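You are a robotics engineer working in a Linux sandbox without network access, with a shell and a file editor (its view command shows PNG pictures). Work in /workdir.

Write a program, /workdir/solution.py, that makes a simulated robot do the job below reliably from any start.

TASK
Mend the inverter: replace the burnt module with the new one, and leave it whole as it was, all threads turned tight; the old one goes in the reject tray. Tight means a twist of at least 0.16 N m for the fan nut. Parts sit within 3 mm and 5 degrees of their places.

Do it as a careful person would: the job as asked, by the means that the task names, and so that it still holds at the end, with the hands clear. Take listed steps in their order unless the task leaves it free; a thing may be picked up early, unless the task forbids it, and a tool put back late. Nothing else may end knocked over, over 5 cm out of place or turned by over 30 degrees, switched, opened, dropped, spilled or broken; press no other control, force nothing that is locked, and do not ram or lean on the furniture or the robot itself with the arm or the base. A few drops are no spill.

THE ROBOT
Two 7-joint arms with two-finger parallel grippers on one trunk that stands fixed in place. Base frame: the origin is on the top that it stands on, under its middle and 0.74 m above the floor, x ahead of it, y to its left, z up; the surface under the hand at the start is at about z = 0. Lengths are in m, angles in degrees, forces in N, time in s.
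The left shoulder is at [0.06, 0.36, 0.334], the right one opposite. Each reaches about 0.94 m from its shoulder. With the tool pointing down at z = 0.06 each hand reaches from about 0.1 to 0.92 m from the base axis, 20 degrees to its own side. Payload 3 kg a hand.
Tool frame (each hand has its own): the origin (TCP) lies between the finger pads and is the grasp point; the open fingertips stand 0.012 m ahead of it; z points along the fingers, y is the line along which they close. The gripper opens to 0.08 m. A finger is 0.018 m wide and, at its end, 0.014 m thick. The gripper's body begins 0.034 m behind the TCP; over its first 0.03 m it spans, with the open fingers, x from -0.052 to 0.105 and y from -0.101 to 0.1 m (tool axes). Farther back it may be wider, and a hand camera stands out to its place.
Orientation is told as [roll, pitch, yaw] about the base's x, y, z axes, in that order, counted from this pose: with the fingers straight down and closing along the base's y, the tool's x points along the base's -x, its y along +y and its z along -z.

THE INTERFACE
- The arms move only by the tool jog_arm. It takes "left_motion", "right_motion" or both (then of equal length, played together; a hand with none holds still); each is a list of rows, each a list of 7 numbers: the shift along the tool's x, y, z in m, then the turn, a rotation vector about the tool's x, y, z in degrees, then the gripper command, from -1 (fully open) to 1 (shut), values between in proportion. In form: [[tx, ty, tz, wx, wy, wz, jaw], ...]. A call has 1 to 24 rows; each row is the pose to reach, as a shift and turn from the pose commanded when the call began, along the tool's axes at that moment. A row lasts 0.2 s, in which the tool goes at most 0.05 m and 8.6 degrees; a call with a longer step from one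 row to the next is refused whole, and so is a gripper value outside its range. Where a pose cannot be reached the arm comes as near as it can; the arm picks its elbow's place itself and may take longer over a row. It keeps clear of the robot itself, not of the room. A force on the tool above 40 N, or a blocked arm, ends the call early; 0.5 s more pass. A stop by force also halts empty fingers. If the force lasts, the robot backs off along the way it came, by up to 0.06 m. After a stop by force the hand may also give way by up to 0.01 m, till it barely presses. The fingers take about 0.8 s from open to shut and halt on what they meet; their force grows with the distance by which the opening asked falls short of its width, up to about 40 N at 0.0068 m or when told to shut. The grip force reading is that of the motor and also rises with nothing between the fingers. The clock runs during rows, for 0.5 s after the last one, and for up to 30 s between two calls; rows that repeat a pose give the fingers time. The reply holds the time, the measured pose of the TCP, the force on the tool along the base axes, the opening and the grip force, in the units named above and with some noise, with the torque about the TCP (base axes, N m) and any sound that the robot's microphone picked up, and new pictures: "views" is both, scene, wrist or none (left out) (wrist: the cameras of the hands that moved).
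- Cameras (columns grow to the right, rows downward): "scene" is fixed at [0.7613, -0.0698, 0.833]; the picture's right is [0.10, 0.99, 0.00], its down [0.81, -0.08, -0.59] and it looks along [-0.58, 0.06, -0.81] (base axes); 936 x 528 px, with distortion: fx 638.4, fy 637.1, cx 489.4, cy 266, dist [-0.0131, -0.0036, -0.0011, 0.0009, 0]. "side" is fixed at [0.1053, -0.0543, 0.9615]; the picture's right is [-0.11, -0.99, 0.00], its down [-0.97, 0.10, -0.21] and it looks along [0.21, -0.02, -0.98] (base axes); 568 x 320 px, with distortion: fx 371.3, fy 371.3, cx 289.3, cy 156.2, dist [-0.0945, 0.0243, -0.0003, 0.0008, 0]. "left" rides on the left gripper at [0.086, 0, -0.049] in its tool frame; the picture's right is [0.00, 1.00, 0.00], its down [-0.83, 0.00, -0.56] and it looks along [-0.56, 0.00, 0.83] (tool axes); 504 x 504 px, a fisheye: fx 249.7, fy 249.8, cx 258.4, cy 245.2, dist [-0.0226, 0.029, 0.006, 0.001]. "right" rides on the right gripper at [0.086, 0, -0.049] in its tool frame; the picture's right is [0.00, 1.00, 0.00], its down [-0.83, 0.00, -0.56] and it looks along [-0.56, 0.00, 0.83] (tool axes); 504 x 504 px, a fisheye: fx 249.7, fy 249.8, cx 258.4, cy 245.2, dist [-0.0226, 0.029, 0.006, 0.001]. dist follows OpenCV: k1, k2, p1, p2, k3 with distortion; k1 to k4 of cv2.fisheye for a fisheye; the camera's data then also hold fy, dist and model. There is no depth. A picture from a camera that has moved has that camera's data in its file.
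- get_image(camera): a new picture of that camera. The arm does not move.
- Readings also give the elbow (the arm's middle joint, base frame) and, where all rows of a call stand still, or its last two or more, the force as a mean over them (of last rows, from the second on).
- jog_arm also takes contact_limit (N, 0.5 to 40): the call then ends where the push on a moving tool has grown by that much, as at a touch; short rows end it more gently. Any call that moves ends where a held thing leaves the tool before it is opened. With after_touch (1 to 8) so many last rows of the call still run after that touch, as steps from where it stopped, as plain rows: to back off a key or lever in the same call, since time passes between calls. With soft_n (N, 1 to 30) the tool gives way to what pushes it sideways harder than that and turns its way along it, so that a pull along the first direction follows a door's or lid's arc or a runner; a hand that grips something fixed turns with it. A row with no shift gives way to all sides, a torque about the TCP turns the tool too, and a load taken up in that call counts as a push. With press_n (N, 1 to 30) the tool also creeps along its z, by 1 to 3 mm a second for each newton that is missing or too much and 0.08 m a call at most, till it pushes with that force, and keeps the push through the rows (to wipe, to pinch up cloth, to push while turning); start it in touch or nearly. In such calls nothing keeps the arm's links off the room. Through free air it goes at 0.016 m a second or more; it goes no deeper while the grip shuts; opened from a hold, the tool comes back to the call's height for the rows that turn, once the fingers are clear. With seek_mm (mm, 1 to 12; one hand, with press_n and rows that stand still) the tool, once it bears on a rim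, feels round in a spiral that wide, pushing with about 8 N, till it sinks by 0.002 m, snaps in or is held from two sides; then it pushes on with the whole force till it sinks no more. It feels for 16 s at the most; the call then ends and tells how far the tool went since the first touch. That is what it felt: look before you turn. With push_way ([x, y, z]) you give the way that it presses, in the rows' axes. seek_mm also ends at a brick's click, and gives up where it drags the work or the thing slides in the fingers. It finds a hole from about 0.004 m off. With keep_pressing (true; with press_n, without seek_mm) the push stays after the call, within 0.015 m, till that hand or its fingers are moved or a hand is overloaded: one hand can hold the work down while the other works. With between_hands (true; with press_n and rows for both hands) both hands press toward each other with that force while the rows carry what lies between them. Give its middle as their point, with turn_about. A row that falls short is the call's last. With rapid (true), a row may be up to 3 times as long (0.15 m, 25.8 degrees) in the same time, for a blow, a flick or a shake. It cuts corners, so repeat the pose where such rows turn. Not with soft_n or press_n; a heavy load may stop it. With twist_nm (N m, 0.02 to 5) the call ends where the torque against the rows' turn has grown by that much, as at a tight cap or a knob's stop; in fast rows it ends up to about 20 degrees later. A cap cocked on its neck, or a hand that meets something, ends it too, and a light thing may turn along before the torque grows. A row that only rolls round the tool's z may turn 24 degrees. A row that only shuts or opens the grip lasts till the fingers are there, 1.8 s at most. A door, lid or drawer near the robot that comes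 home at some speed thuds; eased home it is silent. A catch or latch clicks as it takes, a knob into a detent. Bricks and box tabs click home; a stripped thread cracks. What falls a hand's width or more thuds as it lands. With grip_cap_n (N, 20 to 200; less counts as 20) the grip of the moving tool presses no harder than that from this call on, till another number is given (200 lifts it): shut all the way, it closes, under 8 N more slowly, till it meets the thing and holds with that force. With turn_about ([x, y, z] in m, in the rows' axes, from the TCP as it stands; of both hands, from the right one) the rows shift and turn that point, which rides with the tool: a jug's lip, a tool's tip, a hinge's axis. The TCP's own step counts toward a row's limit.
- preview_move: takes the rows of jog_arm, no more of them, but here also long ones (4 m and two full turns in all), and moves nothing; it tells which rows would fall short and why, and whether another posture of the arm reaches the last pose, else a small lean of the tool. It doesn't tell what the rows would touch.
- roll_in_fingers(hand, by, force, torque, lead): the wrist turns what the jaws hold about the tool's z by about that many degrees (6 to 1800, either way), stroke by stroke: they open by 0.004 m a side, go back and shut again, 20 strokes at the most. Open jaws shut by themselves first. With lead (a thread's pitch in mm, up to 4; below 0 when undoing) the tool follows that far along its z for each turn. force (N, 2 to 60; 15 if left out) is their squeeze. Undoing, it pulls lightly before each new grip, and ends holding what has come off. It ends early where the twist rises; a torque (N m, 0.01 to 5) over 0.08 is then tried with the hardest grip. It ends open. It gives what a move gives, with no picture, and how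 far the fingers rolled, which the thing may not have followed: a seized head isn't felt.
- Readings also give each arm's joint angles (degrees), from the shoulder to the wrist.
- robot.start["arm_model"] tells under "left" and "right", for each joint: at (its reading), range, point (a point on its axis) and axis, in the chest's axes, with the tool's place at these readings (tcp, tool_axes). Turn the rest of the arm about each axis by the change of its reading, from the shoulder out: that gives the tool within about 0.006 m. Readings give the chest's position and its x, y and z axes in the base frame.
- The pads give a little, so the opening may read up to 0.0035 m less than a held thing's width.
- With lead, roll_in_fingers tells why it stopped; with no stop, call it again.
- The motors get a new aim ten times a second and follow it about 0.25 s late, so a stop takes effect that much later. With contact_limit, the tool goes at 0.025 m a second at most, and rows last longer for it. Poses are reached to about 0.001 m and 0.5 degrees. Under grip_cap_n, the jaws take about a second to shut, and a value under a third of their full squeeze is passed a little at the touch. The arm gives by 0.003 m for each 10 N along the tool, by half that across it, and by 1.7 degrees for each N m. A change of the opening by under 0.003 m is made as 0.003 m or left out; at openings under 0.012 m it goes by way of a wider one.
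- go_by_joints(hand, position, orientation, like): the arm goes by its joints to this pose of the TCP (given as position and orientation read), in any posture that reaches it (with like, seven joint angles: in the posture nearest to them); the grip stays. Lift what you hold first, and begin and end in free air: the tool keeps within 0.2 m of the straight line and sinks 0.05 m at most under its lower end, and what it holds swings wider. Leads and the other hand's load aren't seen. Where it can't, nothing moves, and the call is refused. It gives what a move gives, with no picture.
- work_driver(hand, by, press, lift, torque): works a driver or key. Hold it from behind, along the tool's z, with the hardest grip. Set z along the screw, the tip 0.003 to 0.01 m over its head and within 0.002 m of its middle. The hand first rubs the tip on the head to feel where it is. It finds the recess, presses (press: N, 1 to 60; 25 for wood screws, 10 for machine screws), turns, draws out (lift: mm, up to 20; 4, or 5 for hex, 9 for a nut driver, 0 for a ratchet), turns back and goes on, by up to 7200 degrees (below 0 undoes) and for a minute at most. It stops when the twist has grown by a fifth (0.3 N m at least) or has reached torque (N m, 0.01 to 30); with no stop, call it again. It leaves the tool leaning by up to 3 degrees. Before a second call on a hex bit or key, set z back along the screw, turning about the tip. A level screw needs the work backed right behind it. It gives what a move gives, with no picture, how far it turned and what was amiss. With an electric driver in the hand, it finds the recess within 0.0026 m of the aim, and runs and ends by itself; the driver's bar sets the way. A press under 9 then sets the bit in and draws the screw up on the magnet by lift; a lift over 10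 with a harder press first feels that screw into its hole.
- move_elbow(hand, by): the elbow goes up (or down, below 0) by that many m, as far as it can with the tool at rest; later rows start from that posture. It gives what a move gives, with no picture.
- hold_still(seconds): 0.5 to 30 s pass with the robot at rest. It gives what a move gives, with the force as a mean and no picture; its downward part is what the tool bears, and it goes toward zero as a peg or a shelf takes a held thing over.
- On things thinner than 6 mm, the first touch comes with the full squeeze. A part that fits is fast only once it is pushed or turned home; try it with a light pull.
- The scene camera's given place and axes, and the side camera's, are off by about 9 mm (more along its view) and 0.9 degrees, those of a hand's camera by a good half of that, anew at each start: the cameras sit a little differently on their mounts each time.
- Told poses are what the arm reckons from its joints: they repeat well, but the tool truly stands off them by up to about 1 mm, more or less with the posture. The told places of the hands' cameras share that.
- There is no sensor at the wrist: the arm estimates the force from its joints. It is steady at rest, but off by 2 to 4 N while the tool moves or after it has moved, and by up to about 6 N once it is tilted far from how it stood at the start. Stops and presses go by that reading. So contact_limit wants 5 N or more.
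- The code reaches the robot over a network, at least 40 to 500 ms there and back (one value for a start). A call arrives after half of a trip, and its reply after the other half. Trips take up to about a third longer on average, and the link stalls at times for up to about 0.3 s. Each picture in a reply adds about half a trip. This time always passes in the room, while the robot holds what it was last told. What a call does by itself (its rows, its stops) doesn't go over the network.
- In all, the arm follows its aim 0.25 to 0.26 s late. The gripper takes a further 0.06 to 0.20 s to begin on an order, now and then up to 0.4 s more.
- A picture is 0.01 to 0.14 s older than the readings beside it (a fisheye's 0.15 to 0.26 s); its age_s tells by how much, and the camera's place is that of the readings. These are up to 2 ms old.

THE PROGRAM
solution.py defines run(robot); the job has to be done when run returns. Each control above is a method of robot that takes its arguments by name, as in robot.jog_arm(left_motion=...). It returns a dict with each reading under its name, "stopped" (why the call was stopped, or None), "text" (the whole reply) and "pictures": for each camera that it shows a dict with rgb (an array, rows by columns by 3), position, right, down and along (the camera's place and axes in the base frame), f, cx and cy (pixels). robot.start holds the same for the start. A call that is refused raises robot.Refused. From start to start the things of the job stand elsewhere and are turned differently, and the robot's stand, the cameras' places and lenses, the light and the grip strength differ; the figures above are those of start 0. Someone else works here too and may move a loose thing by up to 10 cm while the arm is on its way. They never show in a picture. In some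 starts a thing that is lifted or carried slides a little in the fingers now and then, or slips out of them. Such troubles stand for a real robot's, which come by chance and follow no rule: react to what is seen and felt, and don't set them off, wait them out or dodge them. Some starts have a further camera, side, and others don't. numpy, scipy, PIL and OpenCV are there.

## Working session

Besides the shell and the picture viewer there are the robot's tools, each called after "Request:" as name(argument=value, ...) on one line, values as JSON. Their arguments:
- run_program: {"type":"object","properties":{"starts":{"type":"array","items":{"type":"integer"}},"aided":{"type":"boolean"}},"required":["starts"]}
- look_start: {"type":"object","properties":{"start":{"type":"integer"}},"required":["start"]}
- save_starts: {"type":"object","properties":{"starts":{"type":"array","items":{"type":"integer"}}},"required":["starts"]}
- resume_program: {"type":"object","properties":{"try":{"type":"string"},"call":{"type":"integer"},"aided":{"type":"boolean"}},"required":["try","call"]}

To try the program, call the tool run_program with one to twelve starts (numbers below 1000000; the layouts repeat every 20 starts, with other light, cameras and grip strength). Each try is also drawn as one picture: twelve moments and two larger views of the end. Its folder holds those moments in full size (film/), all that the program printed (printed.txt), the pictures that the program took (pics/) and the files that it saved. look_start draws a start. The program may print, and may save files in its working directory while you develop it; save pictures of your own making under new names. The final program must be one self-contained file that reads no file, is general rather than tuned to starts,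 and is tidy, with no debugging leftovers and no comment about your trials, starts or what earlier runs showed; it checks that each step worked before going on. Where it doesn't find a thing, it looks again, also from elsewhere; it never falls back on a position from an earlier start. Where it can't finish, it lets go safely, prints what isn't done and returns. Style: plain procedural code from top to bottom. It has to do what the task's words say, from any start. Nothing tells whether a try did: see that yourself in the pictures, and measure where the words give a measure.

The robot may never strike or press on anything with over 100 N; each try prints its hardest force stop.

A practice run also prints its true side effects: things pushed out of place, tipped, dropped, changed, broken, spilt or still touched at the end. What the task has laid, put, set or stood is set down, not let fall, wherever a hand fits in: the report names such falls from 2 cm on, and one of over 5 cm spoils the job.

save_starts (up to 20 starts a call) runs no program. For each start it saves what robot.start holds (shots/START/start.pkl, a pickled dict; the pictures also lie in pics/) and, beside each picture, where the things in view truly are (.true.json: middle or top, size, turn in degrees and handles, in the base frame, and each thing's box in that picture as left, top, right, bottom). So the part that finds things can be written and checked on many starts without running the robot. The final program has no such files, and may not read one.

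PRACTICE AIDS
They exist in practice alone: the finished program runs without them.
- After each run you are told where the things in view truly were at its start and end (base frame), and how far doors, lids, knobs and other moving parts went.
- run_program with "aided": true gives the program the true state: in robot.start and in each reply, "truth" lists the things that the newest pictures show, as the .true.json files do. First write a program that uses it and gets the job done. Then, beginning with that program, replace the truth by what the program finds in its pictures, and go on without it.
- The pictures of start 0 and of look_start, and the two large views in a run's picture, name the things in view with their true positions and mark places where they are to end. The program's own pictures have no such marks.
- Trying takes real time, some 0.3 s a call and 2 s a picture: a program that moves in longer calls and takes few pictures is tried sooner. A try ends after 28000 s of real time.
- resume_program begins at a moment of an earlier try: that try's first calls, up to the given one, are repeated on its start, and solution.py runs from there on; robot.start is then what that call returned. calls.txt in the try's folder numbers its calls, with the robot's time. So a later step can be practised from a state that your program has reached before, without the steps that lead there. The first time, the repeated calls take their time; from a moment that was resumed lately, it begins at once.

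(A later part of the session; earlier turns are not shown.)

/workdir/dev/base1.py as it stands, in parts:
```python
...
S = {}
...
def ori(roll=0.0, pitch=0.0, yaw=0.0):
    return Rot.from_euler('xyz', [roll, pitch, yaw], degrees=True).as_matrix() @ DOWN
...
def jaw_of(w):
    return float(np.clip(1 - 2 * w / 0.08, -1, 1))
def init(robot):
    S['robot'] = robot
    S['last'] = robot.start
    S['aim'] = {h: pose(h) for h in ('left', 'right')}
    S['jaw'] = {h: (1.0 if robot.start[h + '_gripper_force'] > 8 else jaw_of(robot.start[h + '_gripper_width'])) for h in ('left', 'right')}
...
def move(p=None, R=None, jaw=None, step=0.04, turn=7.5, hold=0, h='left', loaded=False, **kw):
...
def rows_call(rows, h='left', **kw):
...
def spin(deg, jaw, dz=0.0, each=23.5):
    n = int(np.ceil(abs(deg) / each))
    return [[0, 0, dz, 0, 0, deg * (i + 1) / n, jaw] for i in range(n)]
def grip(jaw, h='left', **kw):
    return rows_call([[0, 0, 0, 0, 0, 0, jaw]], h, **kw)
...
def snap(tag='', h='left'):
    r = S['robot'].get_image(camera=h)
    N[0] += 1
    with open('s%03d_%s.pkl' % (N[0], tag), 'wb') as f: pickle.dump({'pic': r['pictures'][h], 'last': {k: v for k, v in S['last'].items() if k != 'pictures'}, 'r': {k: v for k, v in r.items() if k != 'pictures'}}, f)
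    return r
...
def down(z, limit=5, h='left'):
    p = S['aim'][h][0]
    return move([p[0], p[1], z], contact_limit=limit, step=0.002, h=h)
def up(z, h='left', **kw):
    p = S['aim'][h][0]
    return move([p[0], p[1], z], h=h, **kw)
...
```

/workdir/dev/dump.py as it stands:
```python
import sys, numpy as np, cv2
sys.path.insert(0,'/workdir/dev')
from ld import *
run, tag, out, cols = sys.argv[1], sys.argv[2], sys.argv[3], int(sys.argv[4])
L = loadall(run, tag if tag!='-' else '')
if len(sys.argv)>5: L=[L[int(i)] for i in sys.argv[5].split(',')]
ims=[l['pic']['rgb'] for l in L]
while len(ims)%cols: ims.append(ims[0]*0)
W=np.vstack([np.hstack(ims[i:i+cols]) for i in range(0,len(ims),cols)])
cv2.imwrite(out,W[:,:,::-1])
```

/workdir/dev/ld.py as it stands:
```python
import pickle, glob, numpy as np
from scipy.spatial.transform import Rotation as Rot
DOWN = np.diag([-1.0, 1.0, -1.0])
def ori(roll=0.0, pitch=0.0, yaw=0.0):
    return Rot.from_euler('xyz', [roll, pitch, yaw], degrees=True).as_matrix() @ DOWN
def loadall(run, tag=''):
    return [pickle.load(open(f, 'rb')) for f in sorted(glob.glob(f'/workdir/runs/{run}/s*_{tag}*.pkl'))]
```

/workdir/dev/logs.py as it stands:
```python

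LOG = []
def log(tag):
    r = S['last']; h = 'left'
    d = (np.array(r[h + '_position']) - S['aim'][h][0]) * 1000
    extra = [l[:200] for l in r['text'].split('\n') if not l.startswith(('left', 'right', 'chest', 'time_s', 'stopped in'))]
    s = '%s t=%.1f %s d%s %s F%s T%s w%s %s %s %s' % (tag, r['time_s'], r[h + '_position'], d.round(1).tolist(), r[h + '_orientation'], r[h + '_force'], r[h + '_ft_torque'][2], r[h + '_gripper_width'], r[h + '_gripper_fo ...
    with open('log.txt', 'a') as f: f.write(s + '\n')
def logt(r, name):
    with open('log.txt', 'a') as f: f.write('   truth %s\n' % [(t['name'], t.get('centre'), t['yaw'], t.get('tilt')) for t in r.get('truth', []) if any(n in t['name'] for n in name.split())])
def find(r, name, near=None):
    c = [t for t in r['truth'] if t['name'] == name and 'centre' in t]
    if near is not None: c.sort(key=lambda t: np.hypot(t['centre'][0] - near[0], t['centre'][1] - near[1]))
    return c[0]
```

```bash
cd /workdir; cut -c1-200 runs/012_start1/log.txt | sed 's/\[0.0, -*0.[01], -90.[01]\]//'; python3 dev/dump.py 012_start1 - view/a.png 4 1,2,4,5,7,8,9,10,12,13,15,16
```

```text
at new t=269.9 [0.2499, -0.0409, 0.0343] d[-0.8, 0.2, 0.0] [0.0, 0.1, -80.0] F[1.4, 2.3, 1.2] T0.15 w0.0562 0.0 STOP 
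new t=271.7 [0.2501, -0.0409, 0.0344] d[-0.6, 0.2, 0.1] [0.0, 0.1, -79.9] F[2.5, 1.5, 0.0] T0.13 w0.035 30.7  
   truth [('new module', [0.25, -0.041, 0.114], 100.0, 0)]
   truth [('new module', [0.354, -0.055, 0.113], 90.0, 0)]
over socket t=277.4 [0.3533, -0.0549, 0.0641] d[-0.5, 0.1, 0.1] [-0.2, 0.2, -89.8] F[2.3, 2.1, -0.9] T0.05 w0.035 31.1  
   truth [('new module', [0.353, -0.055, 0.048], 90.0, 0)]
probe 0.0 0.0 t=280.5 [0.3537, -0.0548, 0.0526] d[-0.3, 0.2, 0.0] [-0.2, 0.2, -89.8] F[0.5, 0.4, 1.0] T0.03 w0.035 31.1 STOP 
probe 1.0 0.0 t=284.3 [0.3544, -0.0554, 0.0549] d[-0.6, -0.4, 0.0] [-0.2, 0.2, -89.9] F[1.9, 1.1, 0.4] T0.06 w0.035 31.3 STOP 
probe -1.0 0.0 t=288.1 [0.3532, -0.0551, 0.0546] d[0.2, -0.1, 0.0] [-0.2, 0.2, -89.8] F[3.9, 1.5, -0.3] T0.05 w0.035 30.7 STOP 
probe 2.0 0.0 t=291.9 [0.355, -0.0552, 0.0562] d[-1.0, -0.2, 0.0] [-0.2, 0.2, -89.9] F[2.3, 1.0, 0.6] T0.0 w0.035 31.3 STOP 
probe -2.0 0.0 t=295.6 [0.3524, -0.0551, 0.0557] d[0.4, -0.1, 0.0] [-0.2, 0.2, -89.8] F[1.8, 0.5, 0.5] T0.08 w0.035 30.9 STOP 
probe 0.0 1.0 t=299.6 [0.3537, -0.0543, 0.0539] d[-0.3, -0.3, 0.0] [-0.2, 0.2, -89.9] F[0.8, 0.7, 0.2] T0.11 w0.035 31.4 STOP 
probe 0.0 -1.0 t=303.5 [0.3544, -0.0555, 0.0551] d[0.4, 0.5, 0.0] [-0.2, 0.2, -89.8] F[2.3, 2.0, 1.3] T0.1 w0.035 31.1 STOP 
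probe 0.0 2.0 t=307.5 [0.3539, -0.0544, 0.0537] d[-0.1, -1.4, 0.0] [-0.2, 0.1, -89.9] F[1.6, -2.1, 1.5] T0.09 w0.035 30.8 STOP 
probe 0.0 -2.0 t=311.1 [0.3537, -0.0577, 0.0576] d[-0.3, -0.7, 0.0] [-0.2, 0.2, -89.8] F[2.0, 2.3, 2.5] T0.15 w0.035 30.3 STOP 
probe 3.0 0.0 t=314.5 [0.3567, -0.0554, 0.0573] d[-0.3, -0.4, 0.0] [-0.2, 0.2, -89.8] F[2.7, 0.8, 0.9] T0.16 w0.035 31.6 STOP 
probe 0.0 3.0 t=317.8 [0.3539, -0.0522, 0.0573] d[-0.1, -0.2, 0.0] [-0.2, 0.2, -89.8] F[2.4, 1.0, 1.7] T-0.01 w0.035 30.7 STOP 
   truth [('new module', [0.354, -0.055, 0.045], 90.0, 0), ('inverter chassis', [0.372, -0.055, 0.047], -90.0, 0)]
touch t=321.7 [0.3539, -0.0548, 0.0543] d[-0.1, 0.2, 0.0] [-0.2, 0.2, -89.8] F[2.6, 1.7, 1.0] T0.09 w0.035 30.6 STOP 
   truth [('new module', [0.354, -0.055, 0.038], 90.0, 0)]
push t=322.9 [0.3538, -0.0549, 0.0532] d[-0.2, 0.1, -0.1] [-0.2, 0.2, -89.8] F[2.1, 2.3, -0.3] T0.07 w0.035 31.1  
push t=324.0 [0.3538, -0.0549, 0.0531] d[-0.2, 0.1, 0.8] [-0.2, 0.2, -89.8] F[2.1, 2.2, -0.3] T0.06 w0.035 30.9  
push t=325.0 [0.3538, -0.0549, 0.0527] d[-0.2, 0.1, 1.4] [-0.2, 0.2, -89.9] F[1.1, 2.6, 3.6] T0.04 w0.035 31.6  
push t=326.0 [0.3541, -0.055, 0.0524] d[0.1, 0.0, 2.1] [-0.2, 0.2, -89.9] F[0.9, 3.3, 6.1] T0.02 w0.035 30.8  
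push t=327.0 [0.3541, -0.0551, 0.0524] d[0.1, -0.1, 3.1] [-0.2, 0.2, -90.0] F[0.1, 4.5, 8.8] T-0.01 w0.035 31.2  
push t=328.1 [0.3541, -0.0551, 0.0524] d[0.1, -0.1, 4.1] [-0.2, 0.2, -90.0] F[-0.6, 5.1, 11.2] T-0.02 w0.035 31.1  
push t=329.1 [0.3541, -0.0551, 0.0523] d[0.1, -0.1, 5.0] [-0.2, 0.2, -90.0] F[-1.2, 6.0, 14.1] T-0.05 w0.035 31.2  
push t=330.1 [0.3542, -0.0551, 0.0523] d[0.2, -0.1, 6.0] [-0.3, 0.2, -90.1] F[-1.5, 7.0, 16.7] T-0.06 w0.035 30.5  
push t=331.2 [0.3542, -0.0552, 0.0522] d[0.2, -0.2, 6.9] [-0.3, 0.2, -90.1] F[-2.0, 7.6, 19.1] T-0.09 w0.035 31.4  
push t=332.2 [0.3535, -0.0547, 0.0514] d[-0.5, 0.3, 7.1] [-0.2, 0.2, -90.1] F[-3.1, 8.9, 20.8] T-0.11 w0.035 31.0  ['heard: snap']
push t=333.2 [0.3536, -0.0547, 0.0514] d[-0.4, 0.3, 8.1] [-0.2, 0.1, -90.0] F[-2.4, 8.4, 22.6] T-0.12 w0.035 31.1  
push t=334.2 [0.3536, -0.0548, 0.0514] d[-0.4, 0.2, 9.1] [-0.2, 0.2, -90.0] F[-3.1, 9.5, 25.5] T-0.11 w0.035 31.2  
after t=335.5 [0.3536, -0.0548, 0.0514] d[-0.4, 0.2, 9.1] [-0.2, 0.1, -90.0] F[-3.1, 9.3, 25.4] T-0.1 w0.035 30.9  
   truth [('new module', [0.354, -0.055, 0.035], 90.0, 0)]
open t=337.1 [0.3536, -0.0547, 0.0514] d[-0.4, 0.3, 9.1] [-0.1, 0.1, -90.0] F[2.3, 1.4, 0.6] T0.03 w0.0461 0.0  
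   truth [('new module', [0.354, -0.055, 0.035], 90.0, 0), ('inverter chassis', [0.372, -0.055, 0.047], -90.0, 0)]
sink t=346.5 [0.38, 0.1349, 0.0355] d[-0.0, 0.0, 0.4] [-0.2, 0.1, -90.0] F[1.3, 2.8, 2.4] T-0.1 w0.0498 30.8  
over t=350.9 [0.3539, -0.055, 0.116] d[-0.1, 0.0, 0.0] [-0.2, 0.1, -90.0] F[2.5, 1.5, -1.3] T0.05 w0.0498 31.6  
   truth [('finned heat sink', [0.354, -0.055, 0.104], -90.0, 0)]
probe 0.0 0.0 t=354.0 [0.3542, -0.0546, 0.1052] d[0.2, 0.4, -0.8] [-0.2, 0.1, -90.0] F[1.5, 0.6, -0.5] T0.06 w0.0498 30.6  
probe 1.0 0.0 t=358.0 [0.3545, -0.0547, 0.1106] d[-0.5, 0.3, 0.0] [-0.2, 0.1, -90.1] F[1.8, 1.5, -2.2] T0.06 w0.0498 31.2 STOP 
probe -1.0 0.0 t=361.9 [0.3528, -0.0545, 0.1063] d[-0.2, 0.5, 0.3] [-0.1, 0.1, -90.1] F[2.7, 0.0, -2.5] T-0.01 w0.0498 31.1  
probe 2.0 0.0 t=365.8 [0.3551, -0.0551, 0.1117] d[-0.9, -0.1, 0.0] [-0.2, 0.1, -90.0] F[2.0, 1.3, -2.8] T0.19 w0.0498 31.6 STOP 
probe -2.0 0.0 t=369.5 [0.3527, -0.0545, 0.1085] d[0.7, 0.5, 0.0] [0.1, 0.2, -90.1] F[4.4, 0.9, -2.1] T0.05 w0.0498 30.8 STOP 
probe 0.0 1.0 t=373.4 [0.3538, -0.0539, 0.1063] d[-0.2, 0.1, 0.3] [0.1, 0.1, -90.0] F[1.9, 0.3, -1.6] T0.11 w0.0498 30.9  
probe 0.0 -1.0 t=377.4 [0.3537, -0.0556, 0.1067] d[-0.3, 0.4, 0.7] [0.1, 0.1, -90.0] F[2.0, 0.9, -2.3] T0.16 w0.0498 31.3  
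probe 0.0 2.0 t=381.4 [0.3542, -0.0536, 0.1116] d[0.2, -0.6, 0.0] [0.1, 0.1, -90.0] F[2.5, 0.7, -1.7] T0.14 w0.0498 30.9 STOP 
probe 0.0 -2.0 t=384.7 [0.3542, -0.0566, 0.1126] d[0.2, 0.4, 0.0] [0.1, 0.2, -90.1] F[1.4, 1.5, -2.7] T0.09 w0.0498 31.6 STOP 
probe 3.0 0.0 t=387.9 [0.3568, -0.0547, 0.113] d[-0.2, 0.3, 0.0] [0.1, 0.2, -90.1] F[2.4, 1.1, -2.4] T0.08 w0.0498 31.0 STOP 
probe 0.0 3.0 t=391.4 [0.3532, -0.0524, 0.113] d[-0.8, -0.4, 0.0] [0.1, 0.2, -90.1] F[2.1, 0.3, -3.2] T0.03 w0.0498 30.8 STOP 
   truth [('finned heat sink', [0.354, -0.055, 0.103], -90.0, 0), ('inverter chassis', [0.372, -0.055, 0.047], -90.0, 0)]
sink down t=398.7 [0.3542, -0.0546, 0.0725] d[0.2, 0.4, 0.0] [0.1, 0.2, -90.1] F[2.6, 0.3, -1.6] T0.12 w0.0498 31.4 STOP 
   truth [('finned heat sink', [0.354, -0.055, 0.06], -90.0, 0)]
   truth [('finned heat sink', [0.354, -0.055, 0.06], -90.0, 0)]
```

View /workdir/view/a.png

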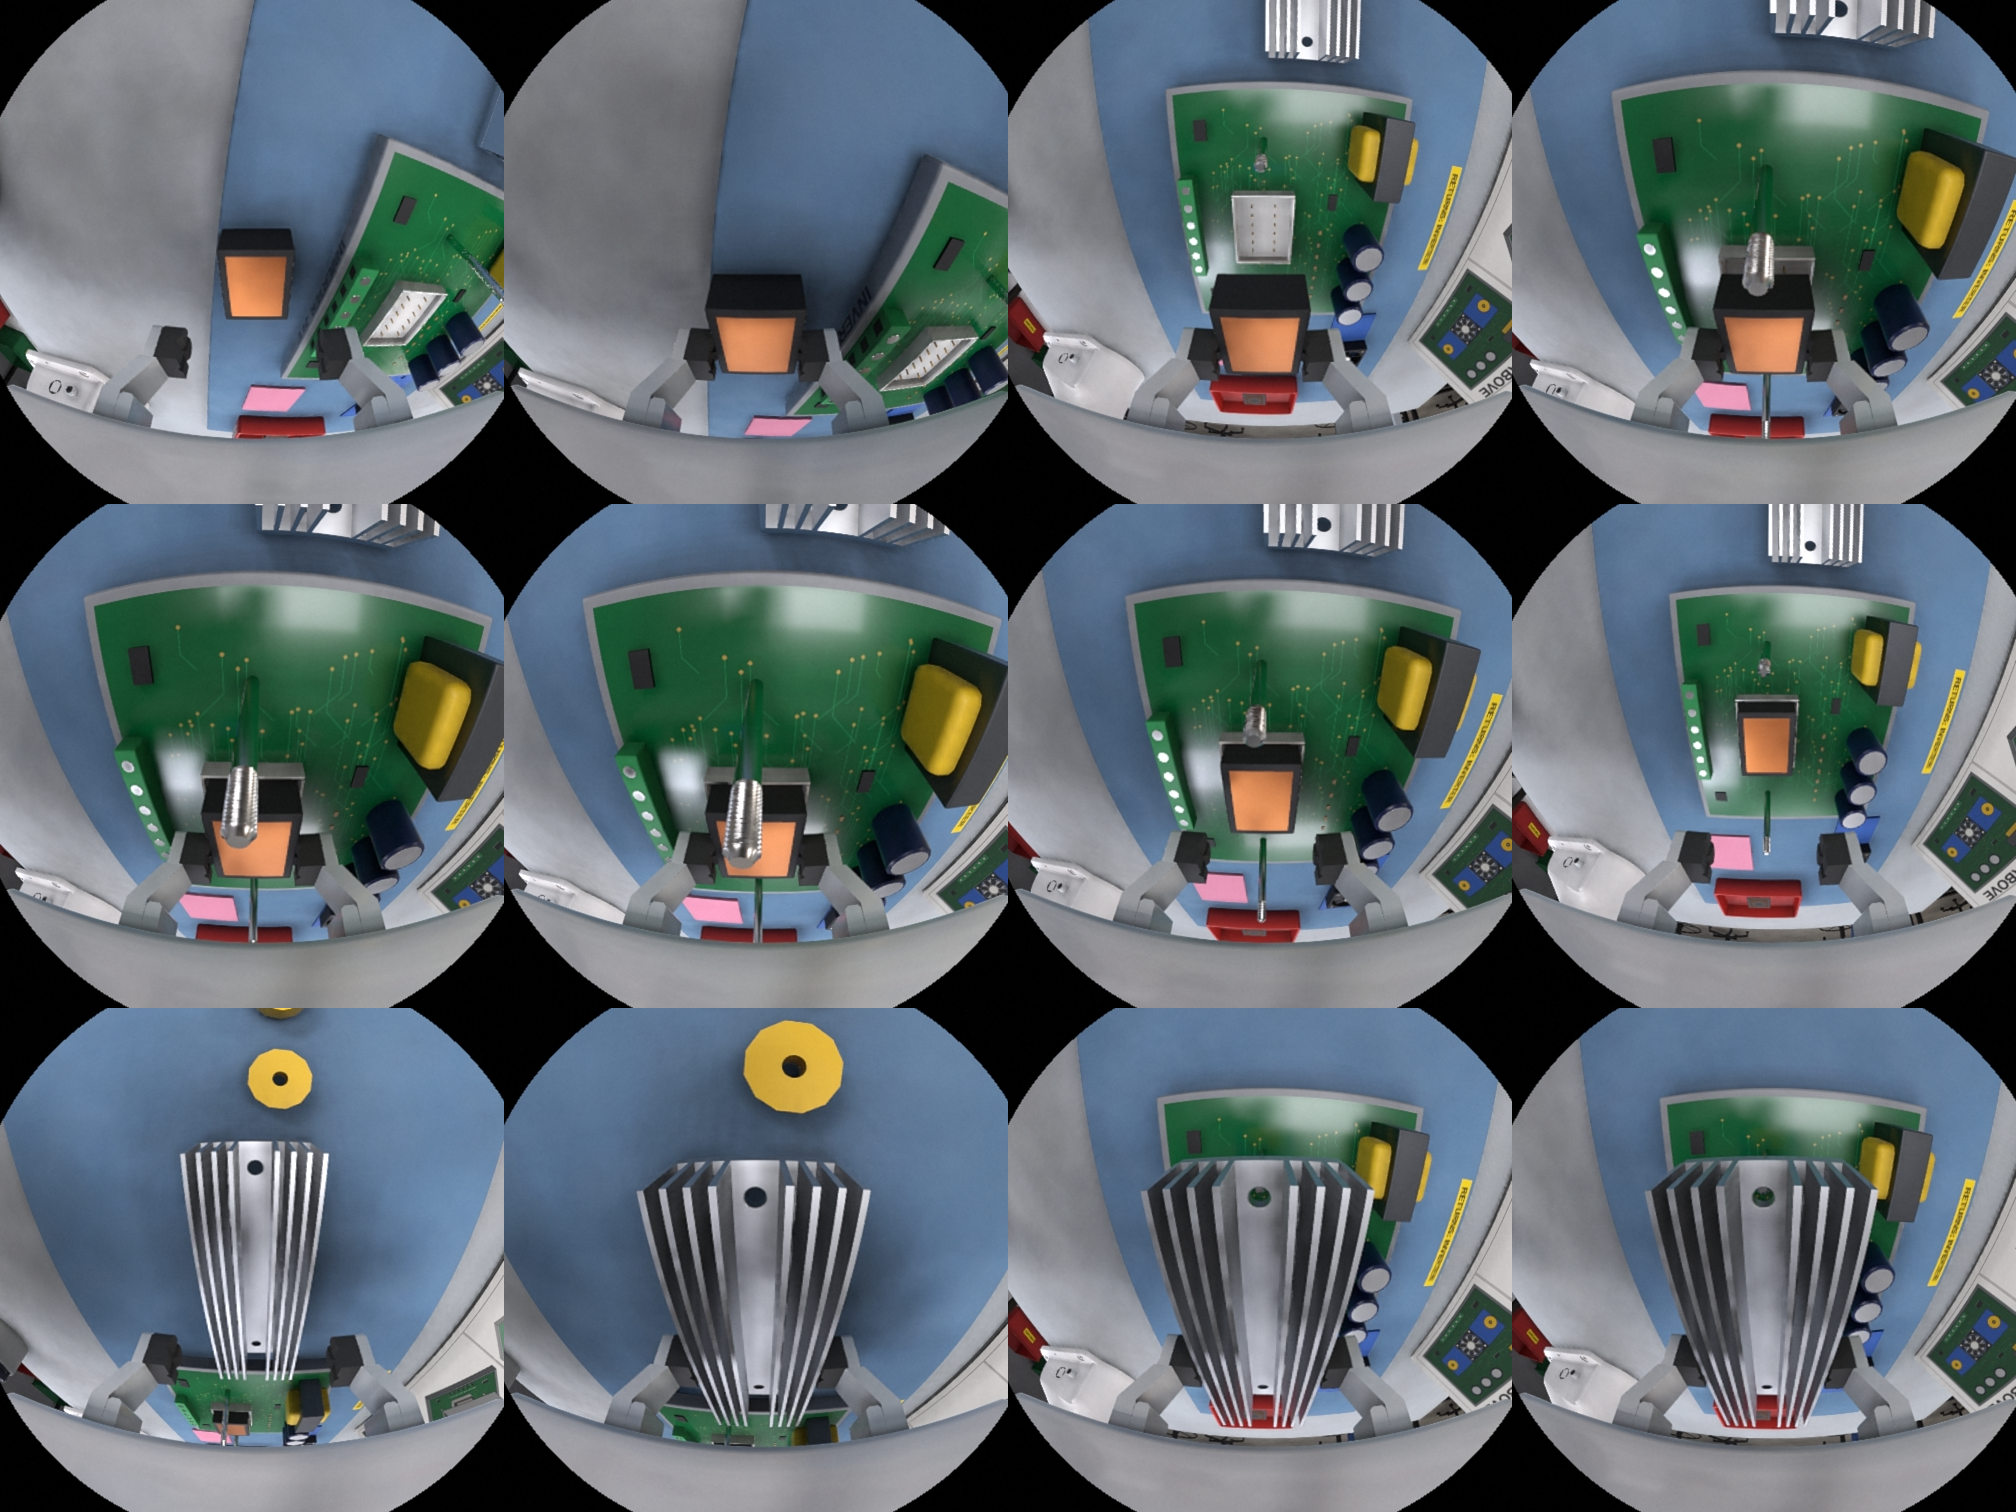

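```bash
cd /workdir; tail -1 runs/012_start1/calls.txt
cat > dev/ex11.py <<'E'
def probe(cx, cy, ztop, zlow, offs):
    for dx, dy in offs:
        move([cx + dx, cy + dy, ztop], hold=1)
        down(zlow); log('probe %.1f %.1f' % (dx * 1000, dy * 1000))
        up(ztop, step=0.005, loaded=True)
def run(robot):
    init(robot)
    cx, cy = 0.354, -0.055
    D = ori(0, 0, -90)
    move([0.454, -0.245, 0.13], D, hold=1); snap('bracket')
    up(0.07, hold=1); snap('bracket')
    up(0.026, step=0.01); grip(1); log('bracket'); snap('bracketheld')
    up(0.125)
    move([cx, cy, 0.125], hold=1); snap('bracketheld')
    up(0.108, hold=1); log('over'); logt(snap('bracketheld'), 'bracket')
    probe(cx, cy, 0.107, 0.097, [(0, 0), (0.0015, 0), (-0.0015, 0), (0, 0.0015), (0, -0.0015), (0, 0.003)])
    move([cx, cy, 0.107], hold=1)
    down(0.088); log('bracket down'); logt(snap('bracketheld'), 'bracket chassis')
    grip(jaw_of(0.066)); up(0.13, hold=1); logt(snap('bracketon'), 'bracket')
    move([0.39, 0.235, 0.13], D, jaw=jaw_of(0.04), hold=1); snap('nutmat')
    up(0.06, hold=1); snap('nutmat')
    up(0.0225, step=0.01); grip(1); log('nut'); snap('nutheld')
    up(0.125)
    x, y = cx, cy - 0.062
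    move([x, y, 0.125], hold=1); snap('nutheld')
    az = np.degrees(np.arctan2(y - 0.36, x - 0.06))
    move([x, y, 0.107], ori(0, 0, az - 45 + 140), hold=1); log('over'); logt(snap('nutheld'), 'nut')
    probe(x, y, 0.104, 0.09, [(0, 0), (0.001, 0), (-0.001, 0), (0, 0.001), (0, -0.001), (0.002, 0), (0, 0.002), (0.003, 0), (0.005, 0)])
    move([x, y, 0.104], hold=1)
    down(0.09); log('touch'); logt(snap('nutheld'), 'nut')
E
cat dev/base1.py dev/logs.py dev/ex11.py > solution.py
```

```text
301 401.5 s get_image
```

Request:
resume_program(try="runs/012_start1", call=301, aided=true)

```text
start 1: the program ran to its end; ended at 492 s after 78 calls; force stops 0; side effects: md nut1 is still touched; picture: runs/013_start1/film.png
truly, at the start (base frame, m): finned heat sink middle [0.354, -0.055, 0.06], turned -90.0 degrees; fan bracket middle [0.354, -0.055, 0.084], turned -90.0 degrees; new module middle [0.251, -0.041, 0.018], turned 100.0 degrees; fan nut middle [0.354, 0.007, 0.085], turned -90.0 degrees; fan nut middle [0.354, -0.117, 0.085], turned -90.0 degrees; burnt module middle [0.354, -0.055, 0.035], turned -90.0 degrees; reject tray top [0.337, -0.37, 0.012], turned -90.0 degrees; inverter leaflet middle [0.671, -0.05, 0.133], turned -94.0 degrees; inverter chassis middle [0.372, -0.055, 0.047], turned -90.0 degrees; repair kit board middle [0.377, -0.055, 0.006], turned -90.0 degrees; reject tray middle [0.337, -0.37, 0.023], turned -90.0 degrees
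truly, at the end (base frame, m): finned heat sink middle [0.354, -0.055, 0.06], turned -90.0 degrees; fan bracket middle [0.354, -0.055, 0.084], turned -90.0 degrees; new module middle [0.354, -0.056, 0.035], turned 91.0 degrees; fan nut middle [0.39, 0.275, 0.015], turned -147.0 degrees; fan nut middle [0.354, -0.118, 0.09], turned -30.0 degrees; burnt module middle [0.337, -0.36, 0.022], turned -90.0 degrees; reject tray top [0.337, -0.37, 0.012], turned -90.0 degrees; inverter chassis middle [0.372, -0.056, 0.047], turned -90.0 degrees; repair kit board middle [0.377, -0.055, 0.006], turned -90.0 degrees; reject tray middle [0.337, -0.37, 0.023], turned -90.0 degrees; inverter leaflet middle [0.671, -0.05, 0.133], turned -94.0 degrees
```

```bash
cd /workdir; cut -c1-200 runs/013_start1/log.txt | sed 's/\[0.0, -*0.[01], -90.[01]\]//'; python3 dev/dump.py 013_start1 - view/a.png 4 1,3,4,5,8,9,10,11
```

```text
bracket t=408.6 [0.4543, -0.2448, 0.0265] d[-0.0, 0.1, 0.4] [-0.3, -0.1, -90.0] F[1.1, 2.2, 3.2] T0.19 w0.0494 30.5  
over t=413.5 [0.3537, -0.0549, 0.1088] d[0.0, 0.2, 0.6] [-0.3, -0.1, -90.0] F[2.1, 1.0, -1.2] T0.0 w0.0494 31.0  
   truth [('fan bracket', [0.354, -0.055, 0.099], -90.0, 0)]
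probe 0.0 0.0 t=416.4 [0.3541, -0.0555, 0.0969] d[0.1, -0.5, -0.1] [-0.3, 0.0, -90.0] F[1.9, 1.4, 0.2] T0.17 w0.0494 30.4  
probe 1.5 0.0 t=419.8 [0.3558, -0.0549, 0.1035] d[0.3, 0.1, 0.0] [-0.3, -0.1, -90.1] F[0.9, 1.5, 0.2] T-0.02 w0.0494 30.6 STOP 
probe -1.5 0.0 t=423.3 [0.3529, -0.0553, 0.0973] d[0.4, -0.3, 0.3] [-0.3, 0.0, -90.2] F[3.0, 0.9, 0.3] T0.06 w0.0494 30.6  
probe 0.0 1.5 t=427.0 [0.3542, -0.0537, 0.0973] d[0.2, -0.2, 0.3] [-0.3, -0.1, -90.0] F[2.2, 0.9, -0.5] T0.11 w0.0494 31.1  
probe 0.0 -1.5 t=430.6 [0.3547, -0.0563, 0.103] d[0.7, 0.2, 0.0] [-0.3, 0.0, -90.0] F[2.7, 4.0, 1.2] T0.08 w0.0494 30.2 STOP 
probe 0.0 3.0 t=434.2 [0.3548, -0.0536, 0.1006] d[0.8, -1.6, 0.0] [-0.2, -0.4, -90.2] F[0.2, -3.1, -1.5] T-0.01 w0.0494 30.3 STOP 
bracket down t=438.7 [0.3542, -0.0551, 0.0936] d[0.2, -0.1, 0.0] [-0.1, 0.1, -90.1] F[3.1, 1.1, 1.3] T-0.02 w0.0494 31.1 STOP 
   truth [('fan bracket', [0.354, -0.055, 0.084], -90.0, 0), ('inverter chassis', [0.372, -0.055, 0.047], -90.0, 0)]
   truth [('fan bracket', [0.354, -0.055, 0.084], -90.0, 0)]
nut t=447.8 [0.3889, 0.2347, 0.0225] d[-0.5, -0.1, 0.0] [-0.1, 0.1, -90.0] F[1.8, 1.2, 1.0] T0.12 w0.0232 30.3  
over t=456.6 [0.3549, -0.1168, 0.1064] d[0.6, 0.1, -0.4] [0.0, 0.1, 36.5] F[1.3, 2.2, 0.2] T0.02 w0.0232 31.1  
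   truth [('fan nut', [0.39, 0.275, 0.015], -147.0, 0), ('fan nut', [0.355, -0.117, 0.1], -13.0, 2)]
probe 0.0 0.0 t=459.4 [0.354, -0.1171, 0.0971] d[0.0, -0.1, 0.0] [0.2, 0.0, 36.5] F[2.8, 1.3, 0.3] T0.17 w0.023 31.2 STOP 
probe 1.0 0.0 t=463.1 [0.3547, -0.1168, 0.0974] d[-0.3, 0.2, 0.0] [-0.1, 0.0, 36.5] F[1.6, 1.7, 0.6] T0.06 w0.0229 31.1 STOP 
probe -1.0 0.0 t=466.9 [0.3536, -0.1173, 0.0973] d[0.6, -0.3, 0.0] [0.0, 0.1, 36.5] F[3.0, 0.7, 1.2] T0.12 w0.0218 31.3 STOP 
probe 0.0 1.0 t=470.5 [0.3535, -0.1167, 0.0982] d[-0.5, -0.7, 0.0] [0.0, 0.2, 36.6] F[1.9, -1.4, -0.2] T0.08 w0.0218 30.6 STOP 
probe 0.0 -1.0 t=474.2 [0.3539, -0.1173, 0.0976] d[-0.1, 0.7, 0.0] [-0.2, 0.3, 36.6] F[0.2, 1.9, 0.9] T0.03 w0.0218 31.1 STOP 
probe 2.0 0.0 t=477.8 [0.3558, -0.1176, 0.0986] d[-0.2, -0.6, 0.0] [0.5, 0.1, 36.5] F[0.8, 0.1, -0.1] T0.17 w0.0218 30.9 STOP 
probe 0.0 2.0 t=481.3 [0.3543, -0.1153, 0.1002] d[0.3, -0.3, 0.0] [0.4, 0.1, 36.5] F[1.8, 1.7, 0.8] T0.12 w0.0218 30.9 STOP 
probe 3.0 0.0 t=484.6 [0.3576, -0.1169, 0.1001] d[0.6, 0.1, 0.0] [0.4, 0.1, 36.5] F[1.7, 1.8, 0.5] T-0.01 w0.0218 30.6 STOP 
probe 5.0 0.0 t=487.8 [0.3601, -0.1166, 0.1003] d[1.1, 0.4, 0.0] [0.4, 0.1, 36.5] F[2.5, 1.8, 1.5] T0.14 w0.0218 30.6 STOP 
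touch t=491.3 [0.3545, -0.1176, 0.0975] d[0.5, -0.6, 0.0] [0.4, 0.1, 36.5] F[3.4, 0.0, 0.0] T0.18 w0.0218 31.3 STOP 
   truth [('fan nut', [0.39, 0.275, 0.015], -147.0, 0), ('fan nut', [0.354, -0.118, 0.09], -30.0, 0)]
```

View /workdir/view/a.png

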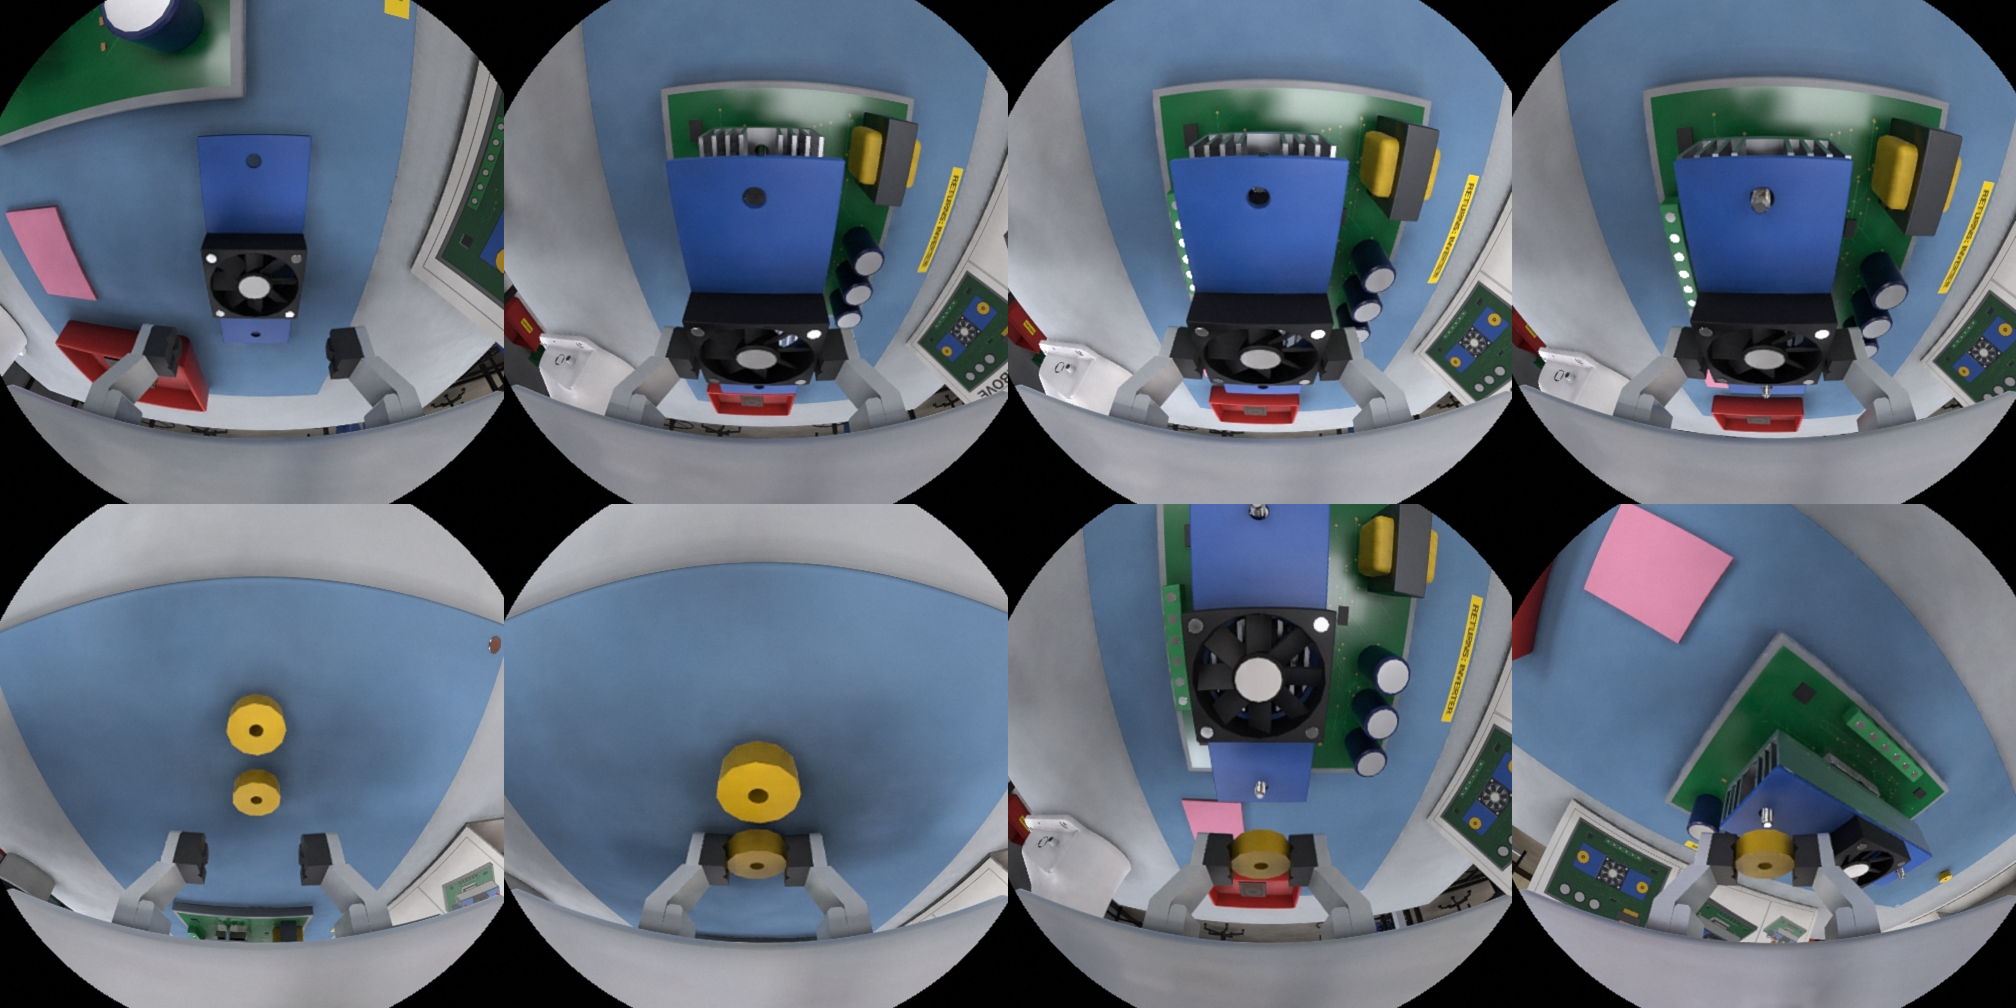

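```bash
cd /workdir; tail -1 runs/013_start1/calls.txt
cat > dev/ex12.py <<'E'
def run(robot):
    init(robot)
    x, y = 0.354, -0.1176
    R0 = S['aim']['left'][1]
    z = 0.0965
    move([x, y, z], loaded=True, hold=1); log('pressed')
    for k in range(10):
        r = rows_call(spin(280, 1, dz=0.0005), twist_nm=0.15); log('stroke%d' % k)
        print(r['stopped'])
        logt(robot.get_image(camera='left'), 'nut chassis')
        if r['stopped']: break
        if k == 0:
            p = S['aim']['left'][0].copy()
            up(p[2] + 0.004, hold=1, loaded=True); log('pull')
            move(p, loaded=True)
        z -= 0.0006
        grip(jaw_of(0.034))
        rows_call(spin(-280, jaw_of(0.034)))
        move([x, y, z + 0.0005], R0)
        grip(1); log('grip')
    move(hold=2, loaded=True); log('rest')
    for k in range(14):
        r = rows_call([[0, 0, 0, 0, 0, 2, 1]] * 3); log('step'); 
        if k % 3 == 2: logt(robot.get_image(camera='left'), 'nut chassis')
E
cat dev/base1.py dev/logs.py dev/ex12.py > solution.py
```

```text
379 491.4 s get_image
```

Request:
resume_program(try="runs/013_start1", call=379, aided=true)

```text
start 1: the program ran to its end; ended at 608 s after 78 calls; force stops 0; side effects: md nut1 is still touched; picture: runs/014_start1/film.png
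truly, at the start (base frame, m): finned heat sink middle [0.354, -0.055, 0.06], turned -90.0 degrees; fan bracket middle [0.354, -0.055, 0.084], turned -90.0 degrees; new module middle [0.251, -0.041, 0.018], turned 100.0 degrees; fan nut middle [0.354, 0.007, 0.085], turned -90.0 degrees; fan nut middle [0.354, -0.117, 0.085], turned -90.0 degrees; burnt module middle [0.354, -0.055, 0.035], turned -90.0 degrees; reject tray top [0.337, -0.37, 0.012], turned -90.0 degrees; inverter leaflet middle [0.671, -0.05, 0.133], turned -94.0 degrees; inverter chassis middle [0.372, -0.055, 0.047], turned -90.0 degrees; repair kit board middle [0.377, -0.055, 0.006], turned -90.0 degrees; reject tray middle [0.337, -0.37, 0.023], turned -90.0 degrees
truly, at the end (base frame, m): finned heat sink middle [0.354, -0.055, 0.061], turned -90.0 degrees; fan bracket middle [0.354, -0.057, 0.085], turned -90.0 degrees; new module middle [0.353, -0.056, 0.035], turned 90.0 degrees; fan nut middle [0.39, 0.275, 0.015], turned -147.0 degrees; fan nut middle [0.353, -0.117, 0.084], turned 74.0 degrees; burnt module middle [0.338, -0.36, 0.022], turned -90.0 degrees; reject tray top [0.337, -0.37, 0.012], turned -90.0 degrees; inverter chassis middle [0.371, -0.055, 0.047], turned -90.0 degrees; repair kit board middle [0.377, -0.055, 0.006], turned -90.0 degrees; reject tray middle [0.337, -0.37, 0.023], turned -90.0 degrees; inverter leaflet middle [0.671, -0.05, 0.133], turned -94.0 degrees
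None
None
None
None
None
None
None
None
None
stopped in row 11 (left hand): the torque grew by the amount asked; the commanded pose is now the measured one
```

```bash
cd /workdir; cut -c1-230 runs/014_start1/log.txt | sed "s/('fan nut', .0.39, 0.275, 0.015., -147.0, 0), //"
```

```text
pressed t=492.5 [0.3544, -0.1175, 0.0975] d[0.4, 0.1, 1.0] [0.4, 0.1, 36.6] F[5.7, -1.0, 1.8] T0.16 w0.0218 30.8  
stroke0 t=495.6 [0.3536, -0.1172, 0.0972] d[-0.4, 0.4, 1.2] [0.2, 0.1, 116.7] F[1.2, -0.1, 3.3] T0.11 w0.0218 30.9  
   truth [('fan nut', [0.354, -0.118, 0.089], 50.0, 0), ('inverter chassis', [0.372, -0.056, 0.047], -90.0, 0)]
pull t=496.8 [0.3536, -0.1172, 0.0972] d[-0.4, 0.4, -2.8] [0.2, 0.1, 116.6] F[3.8, -1.6, -5.4] T0.14 w0.0218 31.2  
grip t=503.9 [0.3542, -0.1174, 0.0965] d[0.2, 0.2, 0.1] [-0.2, 0.2, 36.7] F[4.1, -0.3, -0.3] T0.03 w0.0224 31.7  
stroke1 t=507.3 [0.3534, -0.1172, 0.0959] d[-0.6, 0.4, -0.0] [0.1, -0.1, 116.6] F[3.7, 1.0, 1.6] T0.06 w0.0224 31.1  
   truth [('fan nut', [0.354, -0.118, 0.089], 131.0, 0), ('inverter chassis', [0.371, -0.056, 0.047], -90.0, 0)]
grip t=513.5 [0.3539, -0.1175, 0.0961] d[-0.1, 0.1, 0.3] [0.1, 0.3, 36.8] F[2.9, 0.7, -0.4] T0.02 w0.023 30.3  
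stroke2 t=518.2 [0.3534, -0.1174, 0.0955] d[-0.6, 0.2, 0.2] [0.1, -0.2, 116.4] F[1.6, -1.8, 0.0] T0.03 w0.023 30.9  
   truth [('fan nut', [0.354, -0.118, 0.088], -148.0, 0), ('inverter chassis', [0.371, -0.056, 0.047], -90.0, 0)]
grip t=524.3 [0.354, -0.1173, 0.0958] d[0.0, 0.3, 0.6] [0.2, 0.4, 36.6] F[2.7, 0.0, 0.5] T0.11 w0.023 30.9  
stroke3 t=527.3 [0.3534, -0.1173, 0.0951] d[-0.6, 0.3, 0.4] [0.2, -0.1, 116.4] F[1.6, -1.5, 1.1] T0.2 w0.023 30.8  
   truth [('fan nut', [0.354, -0.118, 0.087], -68.0, 0), ('inverter chassis', [0.371, -0.056, 0.047], -90.0, 0)]
grip t=533.6 [0.354, -0.1168, 0.0946] d[0.0, 0.8, 0.0] [0.0, -0.1, 36.8] F[3.6, 0.7, 1.2] T0.07 w0.0222 30.5  
stroke4 t=536.8 [0.3528, -0.1168, 0.0938] d[-1.2, 0.8, -0.3] [0.0, 0.0, 116.3] F[0.0, 4.2, 0.2] T0.09 w0.0222 31.3  
   truth [('fan nut', [0.353, -0.118, 0.087], 11.0, 0), ('inverter chassis', [0.371, -0.055, 0.047], -90.0, 0)]
grip t=542.9 [0.3536, -0.1172, 0.0944] d[-0.4, 0.4, 0.4] [-0.1, 0.2, 36.6] F[2.3, 2.5, 0.3] T0.16 w0.0218 30.9  
stroke5 t=545.9 [0.353, -0.1171, 0.094] d[-1.0, 0.5, 0.5] [0.0, 0.0, 116.3] F[-1.2, 3.1, 3.0] T-0.07 w0.0218 31.1  
   truth [('fan nut', [0.353, -0.118, 0.086], 92.0, 0), ('inverter chassis', [0.371, -0.055, 0.047], -90.0, 0)]
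grip t=552.1 [0.3543, -0.1169, 0.0938] d[0.3, 0.7, 0.4] [0.2, 0.4, 36.7] F[2.5, 0.5, 0.7] T0.09 w0.0227 30.3  
stroke6 t=555.1 [0.3527, -0.1164, 0.0932] d[-1.3, 1.2, 0.3] [0.1, -0.2, 116.3] F[-0.9, 3.1, 1.8] T0.12 w0.0227 31.1  
   truth [('fan nut', [0.353, -0.118, 0.085], 173.0, 0), ('inverter chassis', [0.371, -0.055, 0.047], -90.0, 0)]
grip t=561.9 [0.3542, -0.1168, 0.0934] d[0.2, 0.8, 0.6] [-0.1, 0.2, 36.8] F[1.5, 0.5, 1.1] T-0.01 w0.0232 30.8  
stroke7 t=567.0 [0.3528, -0.1164, 0.0928] d[-1.2, 1.2, 0.5] [0.1, -0.2, 116.6] F[-0.2, 2.5, 0.9] T0.09 w0.0232 31.0  
   truth [('fan nut', [0.353, -0.117, 0.085], -107.0, 0), ('inverter chassis', [0.371, -0.055, 0.047], -90.0, 0)]
grip t=573.1 [0.3538, -0.1171, 0.0928] d[-0.2, 0.5, 0.6] [0.0, 0.1, 36.6] F[1.5, 2.1, 1.2] T0.02 w0.0229 30.7  
stroke8 t=577.3 [0.3529, -0.117, 0.0924] d[-1.1, 0.6, 0.7] [-0.1, -0.2, 116.4] F[-1.7, 3.1, 2.7] T0.09 w0.0229 30.6  
   truth [('fan nut', [0.353, -0.118, 0.084], -28.0, 0), ('inverter chassis', [0.371, -0.055, 0.047], -90.0, 0)]
grip t=584.3 [0.3537, -0.117, 0.0917] d[-0.3, 0.6, 0.1] [0.1, 0.2, 36.6] F[0.9, 2.1, 1.3] T0.01 w0.0218 31.0  
stroke9 t=588.6 [0.3526, -0.1174, 0.0914] d[0.0, 0.0, 0.0] [-0.2, -0.1, 168.7] F[1.3, 1.1, 0.7] T0.06 w0.0218 30.9 STOP 
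   truth [('fan nut', [0.353, -0.117, 0.084], 103.0, 0), ('inverter chassis', [0.371, -0.055, 0.047], -90.0, 0)]
rest t=590.0 [0.3526, -0.1174, 0.0914] d[0.0, 0.0, 0.0] [-0.5, 0.0, 168.7] F[2.0, -0.1, 1.1] T0.03 w0.0218 30.5  
step t=591.3 [0.3526, -0.1174, 0.0913] d[0.0, 0.0, -0.1] [-0.5, 0.0, 166.8] F[4.3, 0.9, 0.1] T0.11 w0.0218 30.3  
step t=592.5 [0.3526, -0.1174, 0.0913] d[0.0, 0.0, -0.1] [-0.3, 0.1, 164.6] F[2.0, 1.3, 1.4] T0.15 w0.0218 30.7  
step t=593.7 [0.3526, -0.1174, 0.0913] d[0.0, 0.0, -0.1] [-0.7, -0.2, 162.6] F[1.6, 2.7, 0.9] T0.14 w0.0218 31.2  
   truth [('fan nut', [0.353, -0.117, 0.084], 97.0, 0), ('inverter chassis', [0.371, -0.055, 0.047], -90.0, 0)]
step t=595.2 [0.3526, -0.1173, 0.0913] d[0.0, 0.1, -0.1] [-0.5, -0.2, 160.6] F[2.4, 0.8, 1.5] T0.03 w0.0218 31.1  
step t=596.4 [0.3526, -0.1173, 0.0913] d[0.0, 0.1, -0.1] [-0.5, -0.1, 158.8] F[2.3, 0.3, -0.3] T0.0 w0.0218 31.1  
step t=597.6 [0.3526, -0.1173, 0.0913] d[0.0, 0.1, -0.1] [-0.5, -0.1, 156.6] F[3.0, 1.0, 0.9] T0.09 w0.0218 31.2  
   truth [('fan nut', [0.353, -0.117, 0.084], 91.0, 0), ('inverter chassis', [0.371, -0.055, 0.047], -90.0, 0)]
step t=599.0 [0.3526, -0.1172, 0.0913] d[0.0, 0.2, -0.1] [-0.4, 0.0, 154.6] F[1.9, 1.7, 1.1] T-0.01 w0.0218 31.4  
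step t=600.3 [0.3526, -0.1172, 0.0913] d[0.0, 0.2, -0.1] [-0.4, 0.0, 152.8] F[1.0, 1.2, 0.8] T-0.03 w0.0218 31.1  
step t=601.5 [0.3526, -0.1172, 0.0913] d[0.0, 0.2, -0.1] [-0.4, -0.1, 150.9] F[1.0, 2.1, 2.2] T-0.04 w0.0218 30.8  
   truth [('fan nut', [0.353, -0.117, 0.084], 85.0, 0), ('inverter chassis', [0.371, -0.055, 0.047], -90.0, 0)]
step t=602.9 [0.3526, -0.1171, 0.0913] d[0.0, 0.3, -0.1] [-0.3, -0.1, 148.7] F[2.3, 0.9, -0.2] T0.05 w0.0218 31.2  
step t=604.1 [0.3527, -0.1171, 0.0913] d[0.1, 0.3, -0.1] [-0.3, -0.1, 146.7] F[1.3, 1.6, 0.8] T0.09 w0.0218 30.7  
step t=605.4 [0.3527, -0.1171, 0.0913] d[0.1, 0.3, -0.1] [-0.3, -0.1, 144.5] F[2.3, 0.8, 1.1] T0.04 w0.0218 30.7  
   truth [('fan nut', [0.353, -0.117, 0.084], 78.0, 0), ('inverter chassis', [0.371, -0.055, 0.047], -90.0, 0)]
step t=606.8 [0.3527, -0.1171, 0.0913] d[0.1, 0.3, -0.1] [-0.3, -0.1, 142.8] F[2.9, 0.6, 1.0] T0.0 w0.0218 31.3  
step t=608.0 [0.3527, -0.1171, 0.0912] d[0.1, 0.3, -0.2] [-0.2, -0.2, 140.6] F[3.8, 1.5, 1.4] T0.04 w0.0218 30.8  
```

```bash
cd /workdir; 
cat > dev/ex13.py <<'E'
def runs_down(x, y, R0, n):
    z = 0.0965
    move([x, y, z], loaded=True, hold=1); log('pressed')
    for k in range(n):
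        if k: grip(1)
        r = rows_call(spin(280, 1, dz=0.0005)); log('stroke%d' % k)
        z -= 0.0006
        grip(jaw_of(0.034))
        rows_call(spin(-280, jaw_of(0.034)))
        move([x, y, z + 0.0005], R0)
    logt(robot.get_image(camera='left'), 'nut chassis sink')
def run(rb):
    global robot
    robot = rb
    init(robot)
    D = ori(0, 0, -90)
    x, y = 0.354, -0.1176
    R0 = S['aim']['left'][1]
    runs_down(x, y, R0, 7)
    up(0.13); move([0.39, 0.275, 0.13], D, jaw=jaw_of(0.04))
    up(0.0225, step=0.02); grip(1); log('nut')
    up(0.125)
    x, y = 0.3535, 0.0063
    az = np.degrees(np.arctan2(y - 0.36, x - 0.06))
    R0 = ori(0, 0, az - 45 + 140)
    move([x, y, 0.125]); move([x, y, 0.105], R0, hold=1); down(0.09); log('touch')
    runs_down(x, y, R0, 7)
    move([x, y, 0.0925], ori(0, 0, -90), hold=1)
    r = S['last'] = robot.roll_in_fingers(hand='left', by=480, torque=0.25, lead=0.8); log('roll')
    print(r['text'])
    logt(robot.get_image(camera='left'), 'nut chassis sink')
E
cat dev/base1.py dev/logs.py dev/ex13.py > solution.py
```

```text
(no output)
```

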